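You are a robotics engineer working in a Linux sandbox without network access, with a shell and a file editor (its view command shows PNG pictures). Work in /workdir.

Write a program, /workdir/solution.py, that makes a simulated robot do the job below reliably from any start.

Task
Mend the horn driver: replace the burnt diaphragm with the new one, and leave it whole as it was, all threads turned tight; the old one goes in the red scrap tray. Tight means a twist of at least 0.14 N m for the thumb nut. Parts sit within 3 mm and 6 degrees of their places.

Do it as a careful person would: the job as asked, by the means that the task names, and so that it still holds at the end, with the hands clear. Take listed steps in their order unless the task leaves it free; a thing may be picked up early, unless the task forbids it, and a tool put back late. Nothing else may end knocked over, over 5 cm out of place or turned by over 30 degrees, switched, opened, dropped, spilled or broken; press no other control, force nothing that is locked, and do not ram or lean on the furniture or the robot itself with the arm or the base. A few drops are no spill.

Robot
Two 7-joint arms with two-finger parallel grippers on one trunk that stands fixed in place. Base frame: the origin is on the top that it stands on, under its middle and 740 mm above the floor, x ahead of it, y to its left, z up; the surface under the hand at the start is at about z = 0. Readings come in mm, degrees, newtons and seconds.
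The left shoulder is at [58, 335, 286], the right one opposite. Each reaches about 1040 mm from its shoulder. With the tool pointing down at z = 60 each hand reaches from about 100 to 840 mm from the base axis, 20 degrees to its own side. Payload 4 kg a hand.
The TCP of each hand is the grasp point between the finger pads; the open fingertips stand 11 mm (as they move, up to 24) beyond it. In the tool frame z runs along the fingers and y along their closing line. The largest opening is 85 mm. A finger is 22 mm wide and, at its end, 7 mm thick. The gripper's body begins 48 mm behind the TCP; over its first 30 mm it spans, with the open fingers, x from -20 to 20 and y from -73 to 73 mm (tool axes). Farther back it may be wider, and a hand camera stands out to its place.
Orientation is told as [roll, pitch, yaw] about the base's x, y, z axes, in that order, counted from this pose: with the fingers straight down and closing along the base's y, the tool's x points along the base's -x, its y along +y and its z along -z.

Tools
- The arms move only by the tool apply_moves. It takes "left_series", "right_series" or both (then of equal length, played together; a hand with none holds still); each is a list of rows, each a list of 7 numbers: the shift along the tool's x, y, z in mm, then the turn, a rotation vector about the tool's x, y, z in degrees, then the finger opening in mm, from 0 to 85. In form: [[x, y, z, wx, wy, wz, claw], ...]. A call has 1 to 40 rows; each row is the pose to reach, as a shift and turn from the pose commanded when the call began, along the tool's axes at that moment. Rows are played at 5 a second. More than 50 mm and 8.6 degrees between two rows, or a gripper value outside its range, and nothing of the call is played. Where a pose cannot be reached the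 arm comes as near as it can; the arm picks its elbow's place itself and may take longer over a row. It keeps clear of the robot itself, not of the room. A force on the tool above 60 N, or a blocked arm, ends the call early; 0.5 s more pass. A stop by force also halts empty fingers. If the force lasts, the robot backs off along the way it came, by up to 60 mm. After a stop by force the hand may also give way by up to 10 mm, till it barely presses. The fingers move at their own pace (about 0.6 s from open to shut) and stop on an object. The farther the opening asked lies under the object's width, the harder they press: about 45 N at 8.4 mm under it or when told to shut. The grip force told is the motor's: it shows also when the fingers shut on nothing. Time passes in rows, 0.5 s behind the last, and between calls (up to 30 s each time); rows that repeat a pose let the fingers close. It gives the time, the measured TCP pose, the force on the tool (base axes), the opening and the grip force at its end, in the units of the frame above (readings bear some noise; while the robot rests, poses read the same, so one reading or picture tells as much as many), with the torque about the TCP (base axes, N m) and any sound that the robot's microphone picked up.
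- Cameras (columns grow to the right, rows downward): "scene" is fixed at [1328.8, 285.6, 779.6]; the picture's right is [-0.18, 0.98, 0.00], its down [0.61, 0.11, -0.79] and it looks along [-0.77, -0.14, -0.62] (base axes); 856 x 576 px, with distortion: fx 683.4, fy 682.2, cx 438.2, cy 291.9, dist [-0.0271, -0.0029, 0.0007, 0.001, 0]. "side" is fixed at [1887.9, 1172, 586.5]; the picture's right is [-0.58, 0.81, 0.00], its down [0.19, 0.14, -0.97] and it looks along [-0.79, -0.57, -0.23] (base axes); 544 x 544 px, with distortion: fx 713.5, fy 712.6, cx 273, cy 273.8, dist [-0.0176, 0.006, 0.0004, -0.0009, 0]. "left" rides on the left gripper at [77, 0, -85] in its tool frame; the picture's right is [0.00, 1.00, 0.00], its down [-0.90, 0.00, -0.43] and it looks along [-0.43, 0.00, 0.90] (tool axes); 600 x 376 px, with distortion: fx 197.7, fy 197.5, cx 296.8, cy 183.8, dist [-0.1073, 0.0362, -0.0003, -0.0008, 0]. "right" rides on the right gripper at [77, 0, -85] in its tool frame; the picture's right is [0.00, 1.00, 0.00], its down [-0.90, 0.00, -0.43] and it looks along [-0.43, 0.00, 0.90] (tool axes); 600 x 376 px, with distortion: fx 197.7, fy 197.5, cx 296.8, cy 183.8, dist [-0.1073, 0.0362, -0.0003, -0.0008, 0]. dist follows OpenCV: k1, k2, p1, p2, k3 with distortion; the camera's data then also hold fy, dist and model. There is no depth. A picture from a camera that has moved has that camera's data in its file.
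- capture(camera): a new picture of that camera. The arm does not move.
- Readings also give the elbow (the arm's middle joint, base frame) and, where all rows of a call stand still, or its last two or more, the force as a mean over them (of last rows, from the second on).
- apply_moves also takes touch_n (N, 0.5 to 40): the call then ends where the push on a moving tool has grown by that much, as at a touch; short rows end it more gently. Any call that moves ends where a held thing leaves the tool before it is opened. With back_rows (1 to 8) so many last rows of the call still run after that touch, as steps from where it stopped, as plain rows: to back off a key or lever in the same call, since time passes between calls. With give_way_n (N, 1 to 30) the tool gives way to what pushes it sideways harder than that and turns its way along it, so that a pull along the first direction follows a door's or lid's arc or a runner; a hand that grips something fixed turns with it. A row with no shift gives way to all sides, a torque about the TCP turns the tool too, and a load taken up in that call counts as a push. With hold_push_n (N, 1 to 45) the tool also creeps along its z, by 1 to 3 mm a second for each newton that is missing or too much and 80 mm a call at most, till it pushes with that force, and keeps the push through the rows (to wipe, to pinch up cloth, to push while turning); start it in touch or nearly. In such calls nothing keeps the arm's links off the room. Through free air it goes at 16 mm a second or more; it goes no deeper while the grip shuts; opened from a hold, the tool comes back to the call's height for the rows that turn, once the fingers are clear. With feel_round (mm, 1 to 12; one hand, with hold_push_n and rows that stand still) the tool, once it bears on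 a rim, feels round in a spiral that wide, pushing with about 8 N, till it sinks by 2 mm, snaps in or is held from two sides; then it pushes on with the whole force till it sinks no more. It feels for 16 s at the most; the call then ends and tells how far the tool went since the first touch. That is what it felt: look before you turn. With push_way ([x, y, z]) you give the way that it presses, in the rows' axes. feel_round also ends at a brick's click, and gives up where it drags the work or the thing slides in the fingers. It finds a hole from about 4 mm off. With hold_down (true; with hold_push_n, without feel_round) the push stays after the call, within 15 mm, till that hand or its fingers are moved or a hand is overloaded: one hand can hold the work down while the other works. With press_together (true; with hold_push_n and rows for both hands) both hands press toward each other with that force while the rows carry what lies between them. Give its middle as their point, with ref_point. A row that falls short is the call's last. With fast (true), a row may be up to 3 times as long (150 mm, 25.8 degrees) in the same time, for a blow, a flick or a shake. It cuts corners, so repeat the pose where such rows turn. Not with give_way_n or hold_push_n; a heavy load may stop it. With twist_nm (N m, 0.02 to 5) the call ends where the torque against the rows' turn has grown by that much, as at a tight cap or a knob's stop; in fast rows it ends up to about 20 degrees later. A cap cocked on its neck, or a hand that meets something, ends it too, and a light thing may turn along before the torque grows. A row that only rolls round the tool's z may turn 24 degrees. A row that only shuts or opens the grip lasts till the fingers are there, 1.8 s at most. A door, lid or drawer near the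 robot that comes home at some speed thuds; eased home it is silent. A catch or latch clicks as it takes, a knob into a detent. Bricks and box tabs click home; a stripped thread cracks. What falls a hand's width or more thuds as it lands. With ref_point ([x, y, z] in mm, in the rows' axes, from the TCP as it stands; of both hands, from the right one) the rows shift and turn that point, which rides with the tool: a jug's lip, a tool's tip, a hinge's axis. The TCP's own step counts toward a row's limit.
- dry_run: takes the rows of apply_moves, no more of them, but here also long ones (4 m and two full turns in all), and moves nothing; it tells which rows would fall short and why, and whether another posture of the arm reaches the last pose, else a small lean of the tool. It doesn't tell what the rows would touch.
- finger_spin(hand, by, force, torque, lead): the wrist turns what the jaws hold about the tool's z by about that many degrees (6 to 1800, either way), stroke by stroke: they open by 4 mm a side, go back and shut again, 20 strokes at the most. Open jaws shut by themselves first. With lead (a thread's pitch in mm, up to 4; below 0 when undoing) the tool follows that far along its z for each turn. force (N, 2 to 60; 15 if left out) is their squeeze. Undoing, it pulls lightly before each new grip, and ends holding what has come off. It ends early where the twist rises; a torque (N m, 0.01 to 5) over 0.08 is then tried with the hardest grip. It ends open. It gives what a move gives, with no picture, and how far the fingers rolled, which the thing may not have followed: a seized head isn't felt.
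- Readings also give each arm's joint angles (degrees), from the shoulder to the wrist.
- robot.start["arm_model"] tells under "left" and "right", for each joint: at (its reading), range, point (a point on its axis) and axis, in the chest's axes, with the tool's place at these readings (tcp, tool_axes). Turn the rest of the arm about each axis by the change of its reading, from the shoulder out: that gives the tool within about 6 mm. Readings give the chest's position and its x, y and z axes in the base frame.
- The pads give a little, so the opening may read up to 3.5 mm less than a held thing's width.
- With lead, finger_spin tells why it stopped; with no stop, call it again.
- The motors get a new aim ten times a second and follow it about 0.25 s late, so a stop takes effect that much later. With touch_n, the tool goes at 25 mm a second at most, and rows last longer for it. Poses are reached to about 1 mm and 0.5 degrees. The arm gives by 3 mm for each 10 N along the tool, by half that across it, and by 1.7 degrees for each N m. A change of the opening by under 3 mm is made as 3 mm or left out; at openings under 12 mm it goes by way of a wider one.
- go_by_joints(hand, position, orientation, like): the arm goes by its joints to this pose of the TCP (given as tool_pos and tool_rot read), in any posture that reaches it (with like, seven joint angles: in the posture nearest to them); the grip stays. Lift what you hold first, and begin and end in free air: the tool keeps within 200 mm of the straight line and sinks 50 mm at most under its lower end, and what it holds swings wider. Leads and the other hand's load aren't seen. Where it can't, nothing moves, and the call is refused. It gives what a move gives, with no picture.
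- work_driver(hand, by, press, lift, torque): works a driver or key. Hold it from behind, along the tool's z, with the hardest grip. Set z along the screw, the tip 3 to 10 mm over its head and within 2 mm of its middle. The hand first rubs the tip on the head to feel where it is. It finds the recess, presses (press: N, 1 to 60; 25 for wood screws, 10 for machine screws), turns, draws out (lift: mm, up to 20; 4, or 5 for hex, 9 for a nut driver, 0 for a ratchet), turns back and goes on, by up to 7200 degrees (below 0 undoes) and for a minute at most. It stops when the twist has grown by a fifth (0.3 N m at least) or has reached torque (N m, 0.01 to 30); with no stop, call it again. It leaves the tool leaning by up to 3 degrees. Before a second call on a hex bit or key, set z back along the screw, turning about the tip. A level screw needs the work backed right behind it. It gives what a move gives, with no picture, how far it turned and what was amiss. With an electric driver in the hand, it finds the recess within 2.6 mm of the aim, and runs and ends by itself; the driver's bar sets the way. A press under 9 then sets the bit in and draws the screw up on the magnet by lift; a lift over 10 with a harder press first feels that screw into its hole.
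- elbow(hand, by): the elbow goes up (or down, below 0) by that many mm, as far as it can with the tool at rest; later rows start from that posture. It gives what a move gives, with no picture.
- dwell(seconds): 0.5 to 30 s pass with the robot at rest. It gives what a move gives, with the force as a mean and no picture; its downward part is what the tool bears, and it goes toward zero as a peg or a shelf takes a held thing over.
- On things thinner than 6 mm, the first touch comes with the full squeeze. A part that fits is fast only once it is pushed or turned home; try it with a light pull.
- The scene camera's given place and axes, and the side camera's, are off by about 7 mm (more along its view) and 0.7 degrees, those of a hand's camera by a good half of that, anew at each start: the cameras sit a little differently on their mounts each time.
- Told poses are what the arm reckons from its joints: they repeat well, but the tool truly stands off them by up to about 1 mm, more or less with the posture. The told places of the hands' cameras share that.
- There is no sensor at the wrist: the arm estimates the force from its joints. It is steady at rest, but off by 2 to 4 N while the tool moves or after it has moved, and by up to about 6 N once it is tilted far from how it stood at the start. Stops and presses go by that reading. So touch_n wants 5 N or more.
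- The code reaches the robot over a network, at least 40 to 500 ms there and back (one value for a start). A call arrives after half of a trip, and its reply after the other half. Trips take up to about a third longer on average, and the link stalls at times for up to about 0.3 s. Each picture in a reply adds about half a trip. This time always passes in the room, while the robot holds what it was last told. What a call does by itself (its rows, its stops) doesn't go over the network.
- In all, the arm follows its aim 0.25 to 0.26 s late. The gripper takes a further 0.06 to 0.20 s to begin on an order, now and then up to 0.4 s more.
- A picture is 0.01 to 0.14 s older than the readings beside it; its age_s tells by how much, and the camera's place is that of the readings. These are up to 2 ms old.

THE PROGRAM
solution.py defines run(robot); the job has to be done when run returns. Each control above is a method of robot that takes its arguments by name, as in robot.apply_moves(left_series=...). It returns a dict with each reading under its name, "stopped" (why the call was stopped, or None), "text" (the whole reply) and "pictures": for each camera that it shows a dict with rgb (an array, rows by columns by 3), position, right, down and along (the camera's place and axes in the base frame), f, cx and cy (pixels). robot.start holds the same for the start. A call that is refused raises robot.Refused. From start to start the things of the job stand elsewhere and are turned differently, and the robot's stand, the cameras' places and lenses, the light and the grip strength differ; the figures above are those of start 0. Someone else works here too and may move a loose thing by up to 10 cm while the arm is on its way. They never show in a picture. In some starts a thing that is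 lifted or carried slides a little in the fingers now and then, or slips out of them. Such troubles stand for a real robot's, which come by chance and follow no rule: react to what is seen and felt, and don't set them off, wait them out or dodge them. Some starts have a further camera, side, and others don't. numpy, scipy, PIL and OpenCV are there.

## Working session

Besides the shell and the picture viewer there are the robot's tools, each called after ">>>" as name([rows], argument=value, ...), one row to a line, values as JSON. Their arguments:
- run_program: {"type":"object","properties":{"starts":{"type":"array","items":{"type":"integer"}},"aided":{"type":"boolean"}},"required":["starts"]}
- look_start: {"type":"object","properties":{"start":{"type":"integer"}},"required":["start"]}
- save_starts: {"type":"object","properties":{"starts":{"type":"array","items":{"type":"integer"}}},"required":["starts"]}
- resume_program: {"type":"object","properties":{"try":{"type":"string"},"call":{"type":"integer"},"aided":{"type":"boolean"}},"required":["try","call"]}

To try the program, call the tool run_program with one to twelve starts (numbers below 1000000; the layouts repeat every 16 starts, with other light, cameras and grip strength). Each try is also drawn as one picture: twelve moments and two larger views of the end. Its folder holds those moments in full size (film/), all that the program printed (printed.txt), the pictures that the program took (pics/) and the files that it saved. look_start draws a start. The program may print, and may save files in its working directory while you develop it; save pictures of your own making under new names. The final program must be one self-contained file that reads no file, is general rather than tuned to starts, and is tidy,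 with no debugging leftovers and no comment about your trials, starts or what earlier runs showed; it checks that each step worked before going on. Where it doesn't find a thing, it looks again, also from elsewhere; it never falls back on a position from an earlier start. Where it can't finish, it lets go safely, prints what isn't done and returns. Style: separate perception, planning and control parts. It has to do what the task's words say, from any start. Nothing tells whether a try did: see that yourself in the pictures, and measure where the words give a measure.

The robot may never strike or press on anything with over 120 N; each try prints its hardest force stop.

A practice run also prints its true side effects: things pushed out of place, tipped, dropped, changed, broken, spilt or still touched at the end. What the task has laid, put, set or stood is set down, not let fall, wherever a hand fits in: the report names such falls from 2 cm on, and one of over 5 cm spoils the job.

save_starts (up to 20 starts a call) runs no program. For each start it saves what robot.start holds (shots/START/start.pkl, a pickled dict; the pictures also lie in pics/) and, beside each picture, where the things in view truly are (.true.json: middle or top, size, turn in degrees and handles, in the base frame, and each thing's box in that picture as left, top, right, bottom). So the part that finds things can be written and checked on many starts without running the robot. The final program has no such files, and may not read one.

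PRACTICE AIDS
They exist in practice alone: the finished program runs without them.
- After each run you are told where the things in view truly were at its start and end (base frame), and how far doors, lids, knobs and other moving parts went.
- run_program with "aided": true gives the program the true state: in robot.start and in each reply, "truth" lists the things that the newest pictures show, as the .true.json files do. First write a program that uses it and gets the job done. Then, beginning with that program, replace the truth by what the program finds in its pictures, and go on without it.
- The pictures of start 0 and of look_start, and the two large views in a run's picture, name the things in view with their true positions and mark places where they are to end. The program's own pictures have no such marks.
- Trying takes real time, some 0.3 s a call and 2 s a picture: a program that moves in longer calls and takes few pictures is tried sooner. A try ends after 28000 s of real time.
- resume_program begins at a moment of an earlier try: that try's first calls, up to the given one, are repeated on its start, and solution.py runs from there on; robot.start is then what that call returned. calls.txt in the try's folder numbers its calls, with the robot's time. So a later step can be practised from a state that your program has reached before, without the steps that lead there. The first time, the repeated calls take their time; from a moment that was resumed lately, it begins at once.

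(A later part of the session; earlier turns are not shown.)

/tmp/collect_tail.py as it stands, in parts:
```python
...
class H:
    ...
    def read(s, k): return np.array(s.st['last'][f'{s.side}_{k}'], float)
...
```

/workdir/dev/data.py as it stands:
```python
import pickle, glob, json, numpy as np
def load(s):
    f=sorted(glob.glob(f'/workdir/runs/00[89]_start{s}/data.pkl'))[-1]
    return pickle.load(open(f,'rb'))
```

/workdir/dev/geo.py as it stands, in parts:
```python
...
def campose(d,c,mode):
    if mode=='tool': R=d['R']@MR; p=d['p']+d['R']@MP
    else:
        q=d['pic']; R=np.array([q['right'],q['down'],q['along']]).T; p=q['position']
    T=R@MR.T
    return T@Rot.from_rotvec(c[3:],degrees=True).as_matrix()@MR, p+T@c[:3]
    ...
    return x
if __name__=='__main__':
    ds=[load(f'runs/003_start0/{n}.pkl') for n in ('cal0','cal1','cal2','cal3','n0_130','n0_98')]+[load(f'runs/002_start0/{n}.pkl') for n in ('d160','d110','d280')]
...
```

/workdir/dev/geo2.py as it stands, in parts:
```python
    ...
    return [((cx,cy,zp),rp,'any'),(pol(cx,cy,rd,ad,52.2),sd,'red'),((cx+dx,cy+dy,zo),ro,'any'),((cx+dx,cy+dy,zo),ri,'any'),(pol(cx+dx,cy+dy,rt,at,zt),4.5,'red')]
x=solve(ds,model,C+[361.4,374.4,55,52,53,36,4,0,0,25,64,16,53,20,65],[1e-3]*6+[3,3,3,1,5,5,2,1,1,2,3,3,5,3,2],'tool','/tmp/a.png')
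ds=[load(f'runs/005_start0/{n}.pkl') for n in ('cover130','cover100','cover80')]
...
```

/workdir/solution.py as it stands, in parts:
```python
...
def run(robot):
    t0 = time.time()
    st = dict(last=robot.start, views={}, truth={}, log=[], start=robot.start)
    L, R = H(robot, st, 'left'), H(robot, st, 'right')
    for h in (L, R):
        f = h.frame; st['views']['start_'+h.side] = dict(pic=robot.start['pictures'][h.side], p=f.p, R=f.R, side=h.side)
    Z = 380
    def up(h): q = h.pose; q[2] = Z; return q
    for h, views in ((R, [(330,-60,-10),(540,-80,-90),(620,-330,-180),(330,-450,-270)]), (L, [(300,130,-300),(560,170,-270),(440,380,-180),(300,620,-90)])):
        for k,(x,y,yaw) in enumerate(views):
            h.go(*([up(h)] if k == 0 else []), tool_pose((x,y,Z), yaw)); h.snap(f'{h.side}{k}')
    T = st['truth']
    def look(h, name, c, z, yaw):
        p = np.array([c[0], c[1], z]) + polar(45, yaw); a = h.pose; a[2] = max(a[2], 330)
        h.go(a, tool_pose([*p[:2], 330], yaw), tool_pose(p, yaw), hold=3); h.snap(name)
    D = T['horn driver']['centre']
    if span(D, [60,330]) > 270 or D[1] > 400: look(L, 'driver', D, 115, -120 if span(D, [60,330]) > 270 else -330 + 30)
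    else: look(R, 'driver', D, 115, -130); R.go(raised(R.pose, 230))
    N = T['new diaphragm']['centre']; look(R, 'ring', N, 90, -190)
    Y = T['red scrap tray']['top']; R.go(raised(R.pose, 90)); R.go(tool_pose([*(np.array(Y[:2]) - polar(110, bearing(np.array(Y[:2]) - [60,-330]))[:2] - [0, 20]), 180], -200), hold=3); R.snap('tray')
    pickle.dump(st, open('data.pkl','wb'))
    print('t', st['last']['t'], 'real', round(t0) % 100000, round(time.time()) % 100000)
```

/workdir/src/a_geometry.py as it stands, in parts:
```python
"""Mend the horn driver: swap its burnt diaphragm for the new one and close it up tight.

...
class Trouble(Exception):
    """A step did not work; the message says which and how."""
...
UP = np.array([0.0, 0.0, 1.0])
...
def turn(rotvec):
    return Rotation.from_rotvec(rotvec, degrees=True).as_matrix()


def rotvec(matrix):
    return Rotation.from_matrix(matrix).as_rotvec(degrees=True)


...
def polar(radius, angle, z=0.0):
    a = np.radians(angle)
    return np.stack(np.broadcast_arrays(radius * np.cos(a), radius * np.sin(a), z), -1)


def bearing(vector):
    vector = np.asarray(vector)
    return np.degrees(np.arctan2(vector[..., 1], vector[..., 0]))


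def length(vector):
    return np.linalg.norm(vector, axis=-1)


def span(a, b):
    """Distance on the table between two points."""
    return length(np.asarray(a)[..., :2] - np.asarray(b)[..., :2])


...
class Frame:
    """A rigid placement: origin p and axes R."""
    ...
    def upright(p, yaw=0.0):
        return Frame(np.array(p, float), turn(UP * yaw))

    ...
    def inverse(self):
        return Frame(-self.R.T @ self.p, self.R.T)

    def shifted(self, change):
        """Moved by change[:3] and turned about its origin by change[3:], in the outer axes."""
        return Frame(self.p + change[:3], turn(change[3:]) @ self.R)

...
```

```bash
cd /workdir; cat > src/b_parts.py <<'E'
@dataclass(frozen=True)
class Round:
    """An upright cylinder of a part, in the part's own frame, and the cue that shows its edge."""
    cue: str
    radius: float
    foot: float
    top: float
    x: float = 0.0
    y: float = 0.0

    def at(self, point):
        return Round(self.cue, self.radius, self.foot + point[2], self.top + point[2],
                     self.x + point[0], self.y + point[1])

    def rim(self, angles, z):
        return polar(self.radius, angles, z) + [self.x, self.y, 0]

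    def holds(self, points, margin):
        return ((span(points, (self.x, self.y)) < self.radius + margin)
                & (points[..., 2] > self.foot - margin) & (points[..., 2] < self.top + margin))


@dataclass(frozen=True)
class Kind:
    """Shape of a part (origin: the middle of its foot) and how the fingers take it."""
    name: str
    rounds: tuple          # the first is the one to look for
    marks: tuple = ()      # rounds off the axis, which tell the yaw
    period: float = 360.0  # yaw after which it looks the same
    width: float = 0.0     # between the pads
    grip_height: float = 0.0
    gap: float = 0.0       # finger opening to come and go with

    @property
    def radius(self):
        return max(r.radius for r in self.rounds)

    @property
    def height(self):
        return max(r.top for r in self.rounds + self.marks)


PLATE_TOP, FLANGE_TOP, STUD_TOP = 52.0, 57.0, 67.0
THREAD_START = 62.2
PITCH = 0.8
STUD_ANGLES = (90.0, 210.0, 330.0)
STUDS = polar(42.0, np.array(STUD_ANGLES))
TRAY_FLOOR = 15.0

NUT = Kind('thumb nut', (Round('brass', 10.8, 15, 28), Round('brass', 6, 0, 15)),
           width=21.2, grip_height=41.0, gap=33.0)
COVER = Kind('cover', (Round('blue', 52, 0, 5), Round('any', 31, 5, 19)),
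             tuple(Round('hole', 3, 5, 5).at(stud) for stud in STUDS), 120.0,
             width=60.8, grip_height=28.0, gap=74.0)
DIAPHRAGM = Kind('diaphragm', (Round('black', 25, 0, 12),),
                 (Round('red', 4.3, 13, 13, 0, -20.5),),
                 width=50.0, grip_height=26.5, gap=64.0)
TRAY = Kind('scrap tray', (Round('red', 56, 21, 21),))
OPEN_DRIVER = Kind('horn driver', (Round('steel', 54.5, 46, PLATE_TOP), Round('black', 57.5, 0, 46)),
                   (Round('red', 3.8, PLATE_TOP, PLATE_TOP, 0, -37),))


def closed_driver(nuts_on):
    """The driver with its cover on, and a nut on each stud whose flag is set."""
    marks = []
    for stud, on in zip(STUDS, nuts_on):
        marks.append(NUT.rounds[0].at(stud + UP * FLANGE_TOP) if on
                     else Round('stud', 2.4, FLANGE_TOP, STUD_TOP - 0.5).at(stud))
    return Kind('horn driver', tuple(r.at(UP * PLATE_TOP) for r in COVER.rounds), tuple(marks), 120.0)


def fingertip(opening):
    """How far the fingertips stand beyond the TCP: the fingers swing on 57 mm links."""
    return np.sqrt(57.0 ** 2 - (opening / 2 - 5.5) ** 2) - 32.4


E
cat > src/c_perception.py <<'E'
# ======================================================================================
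# Perception
# ======================================================================================

def ramp(x, low, high):
    return np.clip((x - low) / (high - low), 0, 1)


def colour_channels(rgb, blur):
    """Logs of red over blue, of green over the other two, and of brightness."""
    red, green, blue = np.moveaxis(np.log(cv2.GaussianBlur(rgb, (0, 0), blur) + 6), -1, 0)
    return np.stack([red - blue, green - (red + blue) / 2, (red + green + blue) / 3], -1)


class Camera:
    """A hand camera: its place on the tool, and how the table's wood looks through it."""

    def __init__(self, picture, tool):
        axes = np.array([picture['right'], picture['down'], picture['along']], float).T
        told = Frame(np.array(picture['position'], float), turn(rotvec(axes)))
        self.mount = tool.inverse() @ told
        self.calibrated = False
        self.wood = None

    def learn_wood(self, views):
        samples = [view.wood_colour() for view in views]
        samples = [s for s in samples if s is not None]
        if not samples:
            raise Trouble('the table is not to be seen')
        self.wood = np.median(samples, 0)


class View:
    """A picture from a hand camera, with the tool's frame and finger opening when it was taken."""

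    def __init__(self, picture, camera, tool, opening):
        self.rgb = np.asarray(picture['rgb'], np.float32)
        self.focal = np.array([picture['f'], picture.get('fy', picture['f'])])
        self.centre = np.array([picture['cx'], picture['cy']])
        self.dist = picture.get('dist', np.zeros(5))
        self.camera, self.tool, self.opening = camera, tool, opening
        self._masks = None

    @property
    def eye(self):
        return self.tool @ self.camera.mount

    def project(self, points, eye=None):
        local = (eye or self.eye).inverse()(points)
        depth = np.maximum(local[..., 2], 1e-3)
        x, y = np.clip(local[..., 0] / depth, -3, 3), np.clip(local[..., 1] / depth, -3, 3)
        k1, k2, p1, p2, k3 = self.dist
        r2 = x * x + y * y
        gain = 1 + k1 * r2 + k2 * r2 ** 2 + k3 * r2 ** 3
        bent = np.stack([x * gain + 2 * p1 * x * y + p2 * (r2 + 2 * x * x),
                         y * gain + p1 * (r2 + 2 * y * y) + 2 * p2 * x * y], -1)
        return bent * self.focal + self.centre

    def shows(self, points):
        """Which points are inside the picture and not behind the hand's own fingers."""
        pixels = self.project(points)
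        inside = ((pixels > 3) & (pixels < np.array(self.rgb.shape[1::-1]) - 4)).all(-1)
        start = self.camera.mount.p
        ray = self.tool.inverse()(points) - start
        across = np.maximum(-ray[..., 0], 1e-6)
        enter = (start[0] - 13) / across
        past_tips = (fingertip(self.opening) + 1 - start[2]) / np.maximum(ray[..., 2], 1e-6)
        leave = np.minimum(np.minimum((start[0] + 13) / across, past_tips), 1)
        finger = np.abs(start[1] + leave * ray[..., 1]) > self.opening / 2 - 1.5
        palm = start[2] + enter * ray[..., 2] < -30
        return inside & ~((enter < leave) & (finger | palm))

    def sample(self, image, points):
        """The image's values at a sheet of points (rows by columns by 3)."""
        pixels = self.project(points).astype(np.float32)
        return cv2.remap(image, pixels[..., 0], pixels[..., 1], cv2.INTER_LINEAR)

    def wood_colour(self):
        """The commonest warm, bright colour on the table's plane; None if there is little."""
        sheet = grid((100, 900), (-600, 500), 8)
        colours = self.sample(colour_channels(self.rgb, 1.2), sheet)[self.shows(sheet)]
        colours = colours[(colours[:, 0] > 0.3) & (colours[:, 2] > 4.3)]
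        if len(colours) < 800:
            return None
        mode = np.percentile(colours, [60, 50, 60], axis=0).diagonal()
        for _ in range(5):
            near = (np.abs(colours - mode) < [0.15, 0.08, 0.35]).all(1)
            mode = np.median(colours[near], 0) if near.any() else mode
        return mode

    def mask(self, name):
        """How much each pixel looks like the named material, from 0 to 1."""
        if self._masks is None:
            self._masks = self._classify()
        return self._masks[name]

    def _classify(self):
        warm, green, light = np.moveaxis(colour_channels(self.rgb, 0.8) - self.camera.wood, -1, 0)
        woody = (np.abs(warm) < 0.12) & (np.abs(green) < 0.05) & (light > -0.7)
        light = light - (np.median(light[woody]) if woody.mean() > 0.03 else 0)
        blue = ramp(-warm, 0.85, 1.05) * ramp(-green, -0.1, -0.04)
        red = ramp(warm / 2 - green, 0.35, 0.7)
        black = ramp(-light, 0.55, 1.0) * (1 - red)
        masks = {
            'wood': ((warm > -0.14 - 0.45 * np.maximum(light, 0)) & (warm < 0.2)
                     & (np.abs(green) < 0.07) & (light > -0.9)),
            'mat': (np.abs(warm + 0.77) < 0.16) & (np.abs(green + 0.04) < 0.06) & (light > -0.6),
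            'blue': blue, 'red': red, 'black': black, 'stud': 1 - ramp(-warm, 0.7, 1.1),
            'brass': ramp(warm / 2 + green, 0.1, 0.28) * (1 - red),
            'steel': np.maximum(ramp(-warm, 0.2, 0.35) * (1 - blue), red),
            'hole': ramp(cv2.GaussianBlur(self.rgb[..., 2], (0, 0), 6) / (self.rgb[..., 2] + 6), 1.1, 1.8),
        }
        return {name: np.float32(mask) for name, mask in masks.items()}


def grid(xs, ys, step, z=0.0):
    x, y = np.meshgrid(np.arange(xs[0], xs[1] + 1e-6, step), np.arange(ys[0], ys[1] + 1e-6, step),
                       indexing='ij')
    return np.stack([x, y, np.full_like(x, z)], -1)


def band_mean(values, seen, inner, outer, step):
    """Mean of the seen values in a ring round each cell, and the share of the ring that is seen."""
    reach = int(outer / step) + 1
    distance = length(grid((-reach, reach), (-reach, reach), 1)) * step
    kernel = np.float32((distance >= inner) & (distance <= outer))
    total, share = (cv2.filter2D(np.float32(image), -1, kernel / kernel.sum(),
                                 borderType=cv2.BORDER_CONSTANT) for image in (values * seen, seen))
    return total / np.maximum(share, 0.3), share


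def likeness(view, kind, sheet, step):
    """For each cell of a level sheet: how well the kind's main round would fit there (up to 1)."""
    main = kind.rounds[0]
    seen = view.shows(sheet)
    values = view.sample(view.mask(main.cue), sheet)
    hollow = 0.68 * main.radius if kind is DIAPHRAGM else 0
    inside, share = band_mean(values, seen, hollow, main.radius, step)
    outside, _ = band_mean(values, seen, main.radius + 2, 1.2 * main.radius + 6, step)
    score = inside - outside
    if kind is DIAPHRAGM:
        tab, _ = band_mean(view.sample(view.mask('red'), sheet), seen, hollow, main.radius, step)
        score = score * (0.4 + 0.6 * ramp(tab, 0.005, 0.025))
    return score * (share > 0.55)


def spot(view, kind, near, reach, others=()):
    """The likeliest place of a part's foot within reach of near, and its likeness."""
    step = 1.0 if kind.radius < 30 and reach < 80 else 2.0
    extent = reach + 1.3 * kind.radius + 8
    sheet = grid(near[0] + np.array([-extent, extent]), near[1] + np.array([-extent, extent]),
                 step, near[2] + kind.rounds[0].top)
    score = likeness(view, kind, sheet, step) * (span(sheet, near) < reach)
    for other in others:
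        score *= span(sheet, other) > 1.5 * kind.radius
    best = np.unravel_index(np.argmax(score), score.shape)
    return np.array([*sheet[best][:2], near[2]]), score[best]


def find_yaw(view, kind, place, near_yaw):
    """The yaw at which the kind's marks show best, and how well they show (up to 1)."""
    yaws = near_yaw + np.arange(-kind.period / 2, kind.period / 2, 1.0)
    if len({mark.cue for mark in kind.marks}) > 1:
        yaws = near_yaw + np.arange(-180.0, 180.0)
    patch = np.concatenate([polar(r, np.arange(0, 360, 30)) for r in (0.35, 0.8)])
    total = 0
    for mark in kind.marks:
        local = patch * mark.radius + [mark.x, mark.y, (mark.top if mark.cue != 'stud' else mark.top - 4)]
        points = place + np.einsum('aij,kj->aki', turn(yaws[:, None] * UP), local)
        total = total + (view.sample(view.mask(mark.cue), points) * view.shows(points)).mean(1)
    total = total / len(kind.marks)
    best = np.argmax(ndimage.gaussian_filter1d(total, 1.5, mode='wrap'))
    return yaws[best], total[best]


def outline(rounds, eye):
    """Edge samples of the rounds as seen from eye: (cue, points, tangents, outward directions)."""
    pieces = []
    for one in rounds:
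        angles = np.linspace(0, 360, int(np.clip(4 * one.radius, 20, 120)), endpoint=False)
        radial, along = polar(1, angles), polar(1, angles + 90)
        centre = np.array([one.x, one.y, (one.foot + one.top) / 2])
        flank_seen = ((eye - one.rim(angles, 0)) * radial).sum(1) > 0
        if one.foot == one.top or one.cue in ('any', 'steel'):
            parts = [(one.rim(angles, one.top), along, radial)]
        else:
            parts = []
            for z, end_seen in ((one.top, eye[2] > one.top), (one.foot, eye[2] < one.foot)):
                keep = flank_seen != end_seen
                points = one.rim(angles[keep], z)
                parts.append((points, along[keep], points - centre))
            if span(eye, centre) > one.radius:
                heights = np.arange(one.foot + 1.5, one.top - 1, 1.5)
                spread = np.degrees(np.arccos(one.radius / span(eye, centre)))
                for angle in bearing(eye - centre) + np.array([-spread, spread]):
                    ones = np.ones((len(heights), 1))
                    parts.append((one.rim(angle, heights), ones * UP, ones * polar(1, angle)))
        points, tangents, outward = (np.concatenate(column) for column in zip(*parts))
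        toward = (eye - points) / length(eye - points)[:, None]
        keep = np.ones(len(points), bool)
        for other in rounds:
            if other is not one and other.top > other.foot:
                steps = np.arange(-30 if other.cue == one.cue else 2, 50, 1.5)
                keep &= ~other.holds(points[:, None] + steps[:, None] * toward[:, None], 0.5).any(1)
        pieces.append((one, points[keep], tangents[keep], outward[keep]))
    return pieces


def edge_strength(profiles, cue):
    """How sharply the cue's colour ends along each profile, going outward."""
    def fall(values):
        return -4 * ndimage.gaussian_filter1d(values, 2.6, axis=1, order=1)

    red, green, blue = np.moveaxis(profiles, -1, 0)
    if cue in ('any', 'steel'):
        return length(fall(profiles))
    return fall({'blue': lambda: blue - red,
                 'stud': lambda: red - blue,
                 'hole': lambda: -blue,
                 'red': lambda: red - green,
                 'black': lambda: -profiles.max(-1),
                 'brass': lambda: 80 * np.log((green + 12) / (blue + 12))}[cue]())


@dataclass
class Edges:
    """Model points (part frame), the pixels where their edges were found, and edge normals."""
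    points: np.ndarray
    pixels: np.ndarray
    normals: np.ndarray
    sought: int

    def misses(self, view, frame, eye=None):
        return ((view.project(frame(self.points), eye) - self.pixels) * self.normals).sum(1)


def find_edges(view, rounds, frame, reach):
    """Look for each edge of the model across its expected place, up to reach pixels away."""
    found, sought = [], 0
    for one, points, tangents, outward in outline(rounds, frame.inverse()(view.eye.p)):
        seen = view.shows(frame(points + 1.5 * outward / length(outward)[:, None]))
        points, tangents, outward = points[seen], tangents[seen], outward[seen]
        if not len(points):
            continue
        pixels = view.project(frame(points))
        along = view.project(frame(points + 0.01 * tangents)) - pixels
        along /= np.maximum(length(along), 1e-9)[:, None]
        normals = along[:, ::-1] * [1, -1]
        normals *= np.sign(((view.project(frame(points + 0.01 * outward)) - pixels) * normals).sum(1))[:, None]
        limit = min(reach, max(2.5, 0.7 * one.radius))
        offsets = np.arange(-limit - 2, limit + 2.01, 0.25)
        lines = pixels[:, None] + offsets[:, None] * normals[:, None]
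        profiles = np.mean([cv2.remap(view.rgb, np.float32(lines + side * along[:, None]), None,
                                      cv2.INTER_LINEAR, borderMode=cv2.BORDER_REPLICATE)
                            for side in (-0.8, 0, 0.8)], 0)
        strength, offsets = edge_strength(profiles, one.cue)[:, 8:-8], offsets[8:-8]
        peak = np.clip(strength.argmax(1), 1, len(offsets) - 2)
        before, at, after = (strength[np.arange(len(peak)), peak + k] for k in (-1, 0, 1))
        good = (at >= before) & (at >= after) & (at > 3)
        shift = offsets[peak] + 0.125 * (before - after) / np.minimum(before - 2 * at + after, -1e-6)
        found.append((points[good], (pixels + shift[:, None] * normals)[good], normals[good]))
        sought += len(points)
    if not found:
        return Edges(np.zeros((0, 3)), np.zeros((0, 2)), np.zeros((0, 2)), 0)
    return Edges(*(np.concatenate(column) for column in zip(*found)), sought)


def fit(views, rounds, frame, freedom, axes=np.eye(3), reaches=(6, 4, 2.5, 2)):
    """Refine a part's frame on its edges. freedom: the expected error of its three shifts and
    three turns along axes (0: fixed). Returns the frame and the share of its edges that agree."""
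    spread = np.array(freedom, float)
    free = spread > 0

    def moved(x):
        change = np.zeros(6)
        change[free] = x
        return frame.shifted(np.concatenate([axes @ change[:3], axes @ change[3:]]))

    def misses(x):
        now = moved(x)
        return np.concatenate([e.misses(v, now) for v, e in zip(views, edges)])

    x = np.zeros(free.sum())
    for reach in reaches:
        edges = [find_edges(view, rounds, moved(x), reach) for view in views]
        soft = max(0.35, reach / 6)
        x = least_squares(lambda x: np.concatenate([robust(misses(x), soft), x / spread[free]]), x).x
    return moved(x), (np.abs(misses(x)) < 1).sum() / max(sum(e.sought for e in edges), 1)


def robust(misses, scale):
    """Residuals whose squares are the Cauchy loss of the misses."""
    return np.sign(misses) * np.sqrt(np.log1p((misses / scale) ** 2))


def calibrate(camera, views, rounds, frames):
    """Correct the camera's mount so that all views agree on one part, which each of them saw at
    the matching one of frames. Returns the part's frame and the share of its edges that agree."""
    told, part = camera.mount, Frame(np.mean([f.p for f in frames], 0), frames[0].R)
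    spread = np.array([4, 4, 4, 0.5, 0.5, 0.5, 20, 20, 0.7, 20, 0.01, 0.01])

    def placed(x):
        return told.shifted(x[:6]), part.shifted(np.array([*x[6:9], 0, 0, x[9]]))

    def misses(x):
        mount, frame = placed(x)
        return np.concatenate([e.misses(v, frame, v.tool @ mount) for v, e in zip(views, edges)])

    x = np.zeros(10)
    for reach, soft in ((2.5, 3.0), (3, 0.6), (2, 0.35), (2, 0.35)):
        edges = [find_edges(view, rounds, frame, reach) for view, frame in zip(views, frames)]
        x = least_squares(lambda x: np.concatenate([robust(misses(x), soft), 2 * x / spread[:10]]), x).x
        camera.mount, frame = placed(x)
        frames = [frame] * len(views)
    return frame, (np.abs(misses(x)) < 1).sum() / max(sum(e.sought for e in edges), 1)


class Table:
    """What the survey views tell of the table: where it is bare and how high things stand on it."""
    STEP, XS, YS, LEVELS = 5.0, (-100.0, 1100.0), (-800.0, 800.0), np.arange(20.0, 330.0, 15.0)

    def __init__(self, views):
        self.views = views
        self.cells = grid(self.XS, self.YS, self.STEP)
        wood = sum(view.sample(view.mask('wood'), self.cells) * view.shows(self.cells) for view in views)
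        mat = sum(view.sample(view.mask('mat'), self.cells + 12 * UP) * view.shows(self.cells)
                  for view in views)
        self.wood = ndimage.binary_opening((wood > 1.5) & (mat < 1.5), iterations=2)
        self.mat = ndimage.binary_opening(mat > 1.5, iterations=2)
        self.extent = self._extent(wood + mat > 2.5)
        self.wood &= self.extent
        self.heights = self._carve() * self.extent

    @staticmethod
    def _extent(bare):
        """The convex outline of the largest bare patch."""
        labels, count = ndimage.label(ndimage.binary_opening(ndimage.binary_closing(bare, iterations=2),
                                                             iterations=3))
        if not count:
            raise Trouble('the table is not to be seen')
        patch = np.argwhere(labels == 1 + np.argmax(np.bincount(labels.ravel())[1:]))
        extent = np.zeros(bare.shape, np.uint8)
        cv2.fillConvexPoly(extent, cv2.convexHull(np.int32(patch[:, ::-1])), 1)
        return extent > 0

    def _carve(self):
        """Air is free where a ray through it ends on bare table; the rest may be an obstacle."""
        bare = [cv2.erode(cv2.morphologyEx(np.maximum(view.mask('wood'), view.mask('mat')),
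                                           cv2.MORPH_CLOSE, np.ones((4, 4))), np.ones((3, 3)))
                for view in self.views]
        heights = np.zeros(self.cells.shape[:2])
        standing = np.ones(heights.shape, bool)
        for z in self.LEVELS:
            sheet = self.cells + z * UP
            free = np.any([view.sample(image, sheet) > 0.5 for view, image in zip(self.views, bare)], 0)
            solid = ndimage.binary_opening(~free, iterations=1)
            standing = solid & ndimage.binary_dilation(standing, iterations=2)
            heights[standing] = z + 15
        return heights

    def find(self, kind, foot):
        """Where the views agree on a thing of this kind that stands alone; None if nowhere."""
        sheet = self.cells + (foot + kind.rounds[0].top) * UP
        scores = np.sort([likeness(view, kind, sheet, self.STEP) for view in self.views], 0)
        ones = np.ones(self.extent.shape, bool)
        alone, _ = band_mean(self.heights < 60, ones, kind.radius + 15, kind.radius + 45, self.STEP)
        score = scores[-3:].mean(0) * ramp(alone, 0.3, 0.5) * self.extent
        best = np.unravel_index(np.argmax(score), score.shape)
        self.dbg = score, best
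        return self.cells[best] + foot * UP if score[best] > 0.15 else None


E
cat > dev/t_survey.py <<'E'
import sys,time; sys.path.insert(0,'/workdir/dev')
from data import *
exec(''.join(open(f'/workdir/src/{n}.py').read() for n in ('a_geometry','b_parts','c_perception')))
def build(d):
    cams={s:Camera(d['views']['start_'+s]['pic'],Frame(d['views']['start_'+s]['p'],d['views']['start_'+s]['R'])) for s in ('left','right')}
    V={k:View(v['pic'],cams[v['side']],Frame(v['p'],v['R']),85) for k,v in d['views'].items()}
    S=[k for k in V if k[-1].isdigit() or k.startswith('start')]
    for s in cams: cams[s].learn_wood([V[k] for k in S if s in k])
    return cams,V,S
if __name__=='__main__':
  ims=[]
  for s in range(16):
    d=load(s); t0=time.time(); cams,V,S=build(d); T=Table([V[k] for k in S]); tr=d['truth']
    out=[]
    for kind,foot,c in ((closed_driver([1,1,1]),0,tr['horn driver']['centre']),(DIAPHRAGM,20,tr['new diaphragm']['centre']),(TRAY,15,tr['red scrap tray']['top'])):
        p=T.find(kind,foot); sc,b=T.dbg; sec=(sc*(span(T.cells,c)>60)).max()
        out.append(f"{span(T.cells[b],c):5.1f} {sc[b]:.2f}/{sec:.2f}")
    L=tr['horn driver leaflet']; F=Frame.upright([*L['centre'][:2],0],L['yaw'])
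    P=F(np.array([[x,-96+134*u,265*u] for x in np.linspace(-205,205,30) for u in np.linspace(0.1,1,12)]))
    free=T.heights[...,None]<=T.LEVELS[None,None]; occ=np.argwhere(~free); occ=np.c_[T.cells[occ[:,0],occ[:,1],:2],T.LEVELS[occ[:,2]]+7]
    from scipy.spatial import cKDTree
    miss=cKDTree(occ).query(P)[0].max()
    W=np.array([w for w in (V[k].wood_colour() for k in S if 'left' in k) if w is not None])
    print(s,out,'leaflet miss %.0f'%miss,'%.1fs'%(time.time()-t0),np.ptp(W,axis=0).round(2))
    im=cv2.applyColorMap(np.uint8(T.heights/335*255),cv2.COLORMAP_JET); im[T.heights==0]=(60,60,60); im[(T.heights==0)&T.wood]=(120,170,210); im[(T.heights==0)&T.mat]=(200,170,140); im[~T.extent]=0
    im=cv2.resize(im,None,fx=1.5,fy=1.5,interpolation=cv2.INTER_NEAREST)
    px=lambda P:np.int32(((np.array(P)[:,:2]-[-100,-800])/5*1.5)[:,::-1]+.5)
    cv2.polylines(im,[px(F(np.array([[-210,-96,0],[210,-96,0],[210,96,0],[-210,96,0.]])))],True,(255,255,255)); cv2.putText(im,str(s),(5,20),0,.6,(255,255,255)); ims.append(im[:330,20:440])
  cv2.imwrite('/tmp/a.png',np.vstack([np.hstack(ims[i*4:i*4+4]) for i in range(4)]))
E
rm -f /tmp/a.png; python3 dev/t_survey.py
```

```text
0 ['  8.6 0.73/0.37', '938.7 0.22/0.22', '  5.0 0.54/0.28'] leaflet miss 17 2.5s [0.04 0.01 0.08]
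1 ['  5.0 0.76/0.26', '940.8 0.22/0.22', '  7.1 0.52/0.17'] leaflet miss 29 2.0s [0.07 0.01 0.13]
2 ['  3.2 0.72/0.42', '919.7 0.20/0.20', '  2.0 0.68/0.22'] leaflet miss 9 1.9s [0.04 0.01 0.19]
3 ['  7.1 0.74/0.17', '943.7 0.24/0.24', '  7.6 0.62/0.16'] leaflet miss 20 1.9s [0.05 0.   0.25]
4 ['  2.8 0.74/0.34', '964.2 0.28/0.28', ' 28.2 0.54/0.29'] leaflet miss 21 1.9s [0.03 0.01 0.15]
5 ['  2.8 0.69/0.43', '  2.2 0.22/0.13', '  2.2 0.70/0.23'] leaflet miss 13 1.9s [0.02 0.01 0.11]
6 ['  5.7 0.62/0.27', '  7.2 0.28/0.22', ' 10.6 0.69/0.21'] leaflet miss 13 1.8s [0.03 0.01 0.16]
7 ['  4.1 0.72/0.28', '  4.2 0.31/0.15', '  4.5 0.71/0.18'] leaflet miss 13 1.9s [0.07 0.01 0.14]
8 ['  5.0 0.71/0.33', '992.4 0.23/0.23', '  7.1 0.50/0.20'] leaflet miss 9 1.8s [0.03 0.01 0.17]
9 ['  4.5 0.71/0.28', '  0.0 0.25/0.24', '  1.0 0.67/0.24'] leaflet miss 16 1.9s [0.01 0.01 0.08]
10 ['  7.1 0.73/0.24', '896.6 0.20/0.20', '  3.2 0.48/0.38'] leaflet miss 32 2.0s [0.05 0.   0.15]
11 ['  2.2 0.70/0.37', '  8.6 0.23/0.13', '  3.6 0.64/0.24'] leaflet miss 14 1.9s [0.03 0.01 0.06]
12 ['  5.4 0.44/0.42', '  3.2 0.25/0.15', '  2.0 0.65/0.22'] leaflet miss 14 1.9s [0.03 0.02 0.21]
13 ['  1.4 0.73/0.41', '706.0 0.21/0.21', '  3.6 0.61/0.26'] leaflet miss 10 1.9s [0.03 0.02 0.08]
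14 ['  3.0 0.74/0.24', '275.2 0.19/0.19', '  1.4 0.50/0.22'] leaflet miss 14 1.9s [0.04 0.01 0.09]
15 ['  5.0 0.73/0.32', '  5.4 0.30/0.15', ' 13.4 0.71/0.22'] leaflet miss 13 1.9s [0.06 0.01 0.15]
```

View /tmp/a.png

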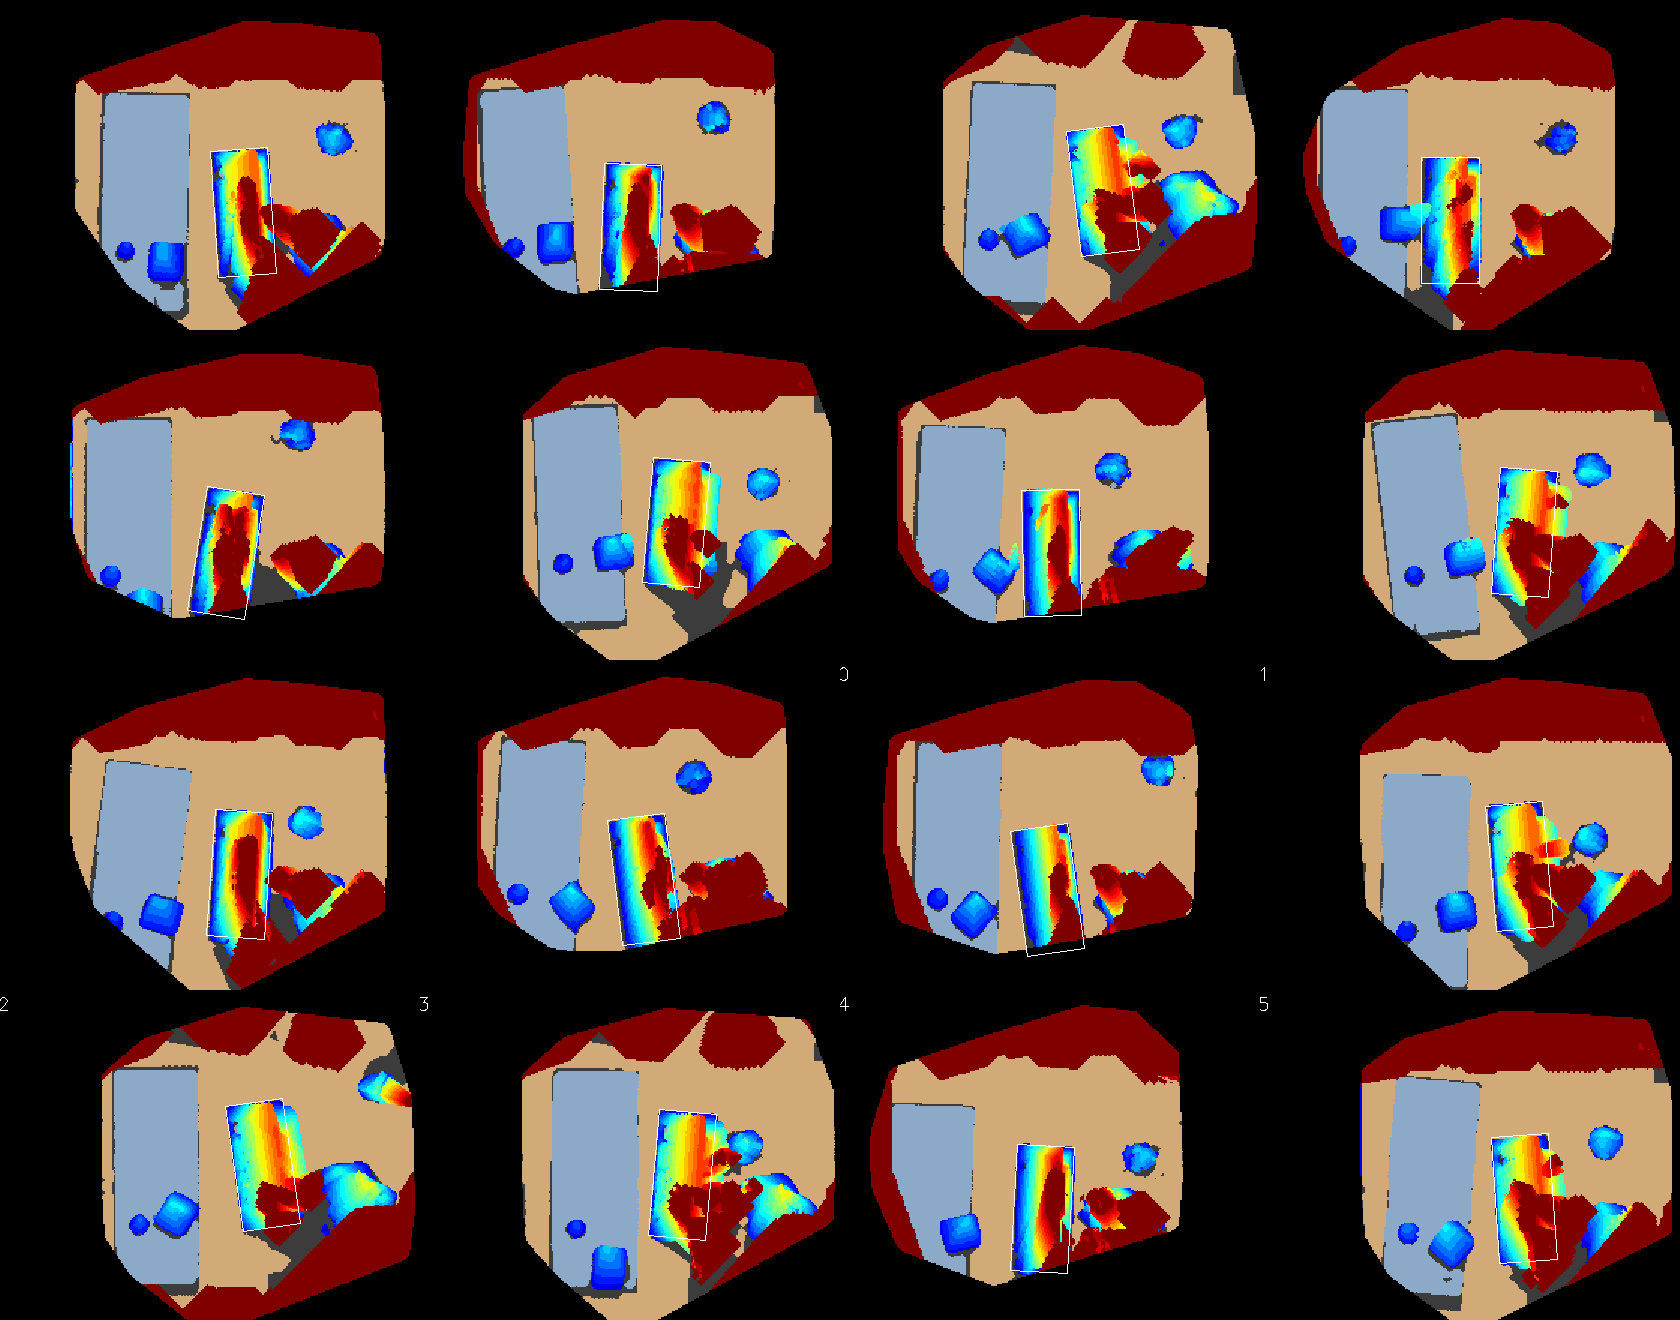

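```bash
cd /workdir; python3 - <<'E'
s=open('src/c_perception.py').read()
i=s.index('class Table:')
s=s[:i]+'''class Table:
    """What the survey views tell of the table: where it is bare and how high things stand on it."""
    STEP, XS, YS, LEVELS = 5.0, (-100.0, 1100.0), (-800.0, 800.0), np.arange(20.0, 300.0, 15.0)

    def __init__(self, views):
        self.views = views
        self.cells = grid(self.XS, self.YS, self.STEP)
        wood, mat = (sum(view.sample(view.mask(name), self.cells + z * UP) * view.shows(self.cells)
                         for view in views) for name, z in (('wood', 0), ('mat', 12)))
        self.extent = self._extent(wood + mat > 1.5)
        self.wood = ndimage.binary_opening((wood > 2.5) & (mat < 1.5), iterations=2) & self.extent
        covered = (wood + mat < 0.7) & ndimage.binary_erosion(self.extent, iterations=4)
        covered = ndimage.binary_closing(ndimage.binary_opening(covered, iterations=2), iterations=2)
        self.covered = ndimage.binary_dilation(ndimage.binary_fill_holes(covered))
        self.heights = self._carve()

    @staticmethod
    def _extent(bare):
        """The convex outline of the largest bare patch."""
        bare = ndimage.binary_closing(ndimage.binary_opening(bare, iterations=4), iterations=4)
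        labels, count = ndimage.label(bare)
        if not count:
            raise Trouble('the table is not to be seen')
        patch = np.argwhere(labels == 1 + np.argmax(np.bincount(labels.ravel())[1:]))
        extent = np.zeros(bare.shape, np.uint8)
        cv2.fillConvexPoly(extent, cv2.convexHull(np.int32(patch[:, ::-1])), 1)
        return extent > 0

    def _carve(self):
        """Air is free where a ray through it ends on bare table; the rest may be an obstacle."""
        bare = [cv2.erode(cv2.morphologyEx(np.maximum(view.mask('wood'), view.mask('mat')),
                                           cv2.MORPH_CLOSE, np.ones((3, 3))), np.ones((5, 5)))
                for view in self.views]
        heights = np.zeros(self.covered.shape)
        standing = self.covered
        for z in self.LEVELS:
            sheet = self.cells + z * UP
            free = np.any([view.sample(image, sheet) > 0.5 for view, image in zip(self.views, bare)], 0)
            standing = ~free & self.covered & ndimage.binary_dilation(standing, iterations=3)
            heights[standing] = z + 15
        return heights

    def find(self, kind, foot):
        """Where the views agree on a thing of this kind that stands alone; None if nowhere."""
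        sheet = grid(self.XS, self.YS, self.STEP / 2, foot + kind.rounds[0].top)
        scores = [cv2.dilate(likeness(view, kind, sheet, self.STEP / 2), np.ones((3, 3)))[::2, ::2]
                  for view in self.views]
        everywhere = np.ones(self.covered.shape, bool)
        alone, _ = band_mean(~self.covered, everywhere, kind.radius + 20, kind.radius + 45, self.STEP)
        score = np.sort(scores, 0)[-3:].mean(0) * ramp(alone, 0.3, 0.6) * self.covered
        score = ndimage.gaussian_filter(score, 0.7)
        best = np.unravel_index(np.argmax(score), score.shape)
        self.dbg = score, best
        return self.cells[best] + foot * UP if score[best] > 0.15 else None


'''
open('src/c_perception.py','w').write(s)
s=open('dev/t_survey.py').read()
s=s.replace("im[(T.heights==0)&T.mat]=(200,170,140); ","").replace("(5,20),0,.6","(25,20),0,.6").replace("fx=1.5,fy=1.5","fx=1.25,fy=1.25").replace("5*1.5","5*1.25").replace("im[:330,20:440]","im[:300,15:365]")
open('dev/t_survey.py','w').write(s)
E
rm -f /tmp/a.png; python3 dev/t_survey.py | cut -c1-95
```

```text
0 [' 13.0 0.67/0.23', '  2.8 0.09/0.08', '  5.0 0.56/0.28'] leaflet miss 22 4.5s [0.04 0.01 0.0
1 ['  5.0 0.75/0.21', '  9.2 0.18/0.17', '  7.1 0.55/0.17'] leaflet miss 41 3.8s [0.07 0.01 0.1
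2 ['  2.2 0.73/0.24', '  5.1 0.31/0.13', '  2.0 0.69/0.19'] leaflet miss 32 3.8s [0.04 0.01 0.1
3 [' 13.0 0.63/0.09', '  8.2 0.21/0.15', '  7.6 0.65/0.16'] leaflet miss 11 3.7s [0.05 0.   0.2
4 ['  7.3 0.68/0.24', '  2.8 0.23/0.11', '  8.5 0.59/0.21'] leaflet miss 30 3.8s [0.03 0.01 0.1
5 ['  3.6 0.67/0.20', '  2.2 0.27/0.09', '  2.2 0.71/0.16'] leaflet miss 20 3.7s [0.02 0.01 0.1
6 ['  5.7 0.64/0.04', '  7.2 0.29/0.10', ' 10.6 0.72/0.19'] leaflet miss 9 3.5s [0.03 0.01 0.16
7 ['  4.1 0.72/0.25', '  4.2 0.31/0.10', '  4.5 0.72/0.22'] leaflet miss 28 3.6s [0.07 0.01 0.1
8 ['  4.5 0.73/0.21', '  7.2 0.19/0.11', '  7.1 0.53/0.20'] leaflet miss 24 3.9s [0.03 0.01 0.1
9 ['  4.5 0.72/0.12', '  0.0 0.27/0.17', '  5.1 0.68/0.22'] leaflet miss 15 3.8s [0.01 0.01 0.0
10 ['  7.1 0.69/0.09', '569.5 0.21/0.21', '  2.2 0.50/0.37'] leaflet miss 15 3.7s [0.05 0.   0.
11 [' 12.0 0.57/0.28', '  7.0 0.29/0.12', '  3.6 0.66/0.13'] leaflet miss 26 3.8s [0.03 0.01 0.
12 ['  8.6 0.45/0.28', '  3.2 0.24/0.14', '  2.0 0.66/0.18'] leaflet miss 29 3.9s [0.03 0.02 0.
13 ['  1.4 0.74/0.45', '  7.2 0.24/0.18', '  2.8 0.62/0.18'] leaflet miss 32 3.8s [0.03 0.02 0.
14 ['509.2 0.12/0.12', '  8.2 0.23/0.20', ' 26.4 0.52/0.18'] leaflet miss 17 3.8s [0.04 0.01 0.
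15 ['  5.0 0.69/0.25', '  3.0 0.33/0.13', ' 13.4 0.72/0.16'] leaflet miss 32 3.8s [0.06 0.01 0.
```

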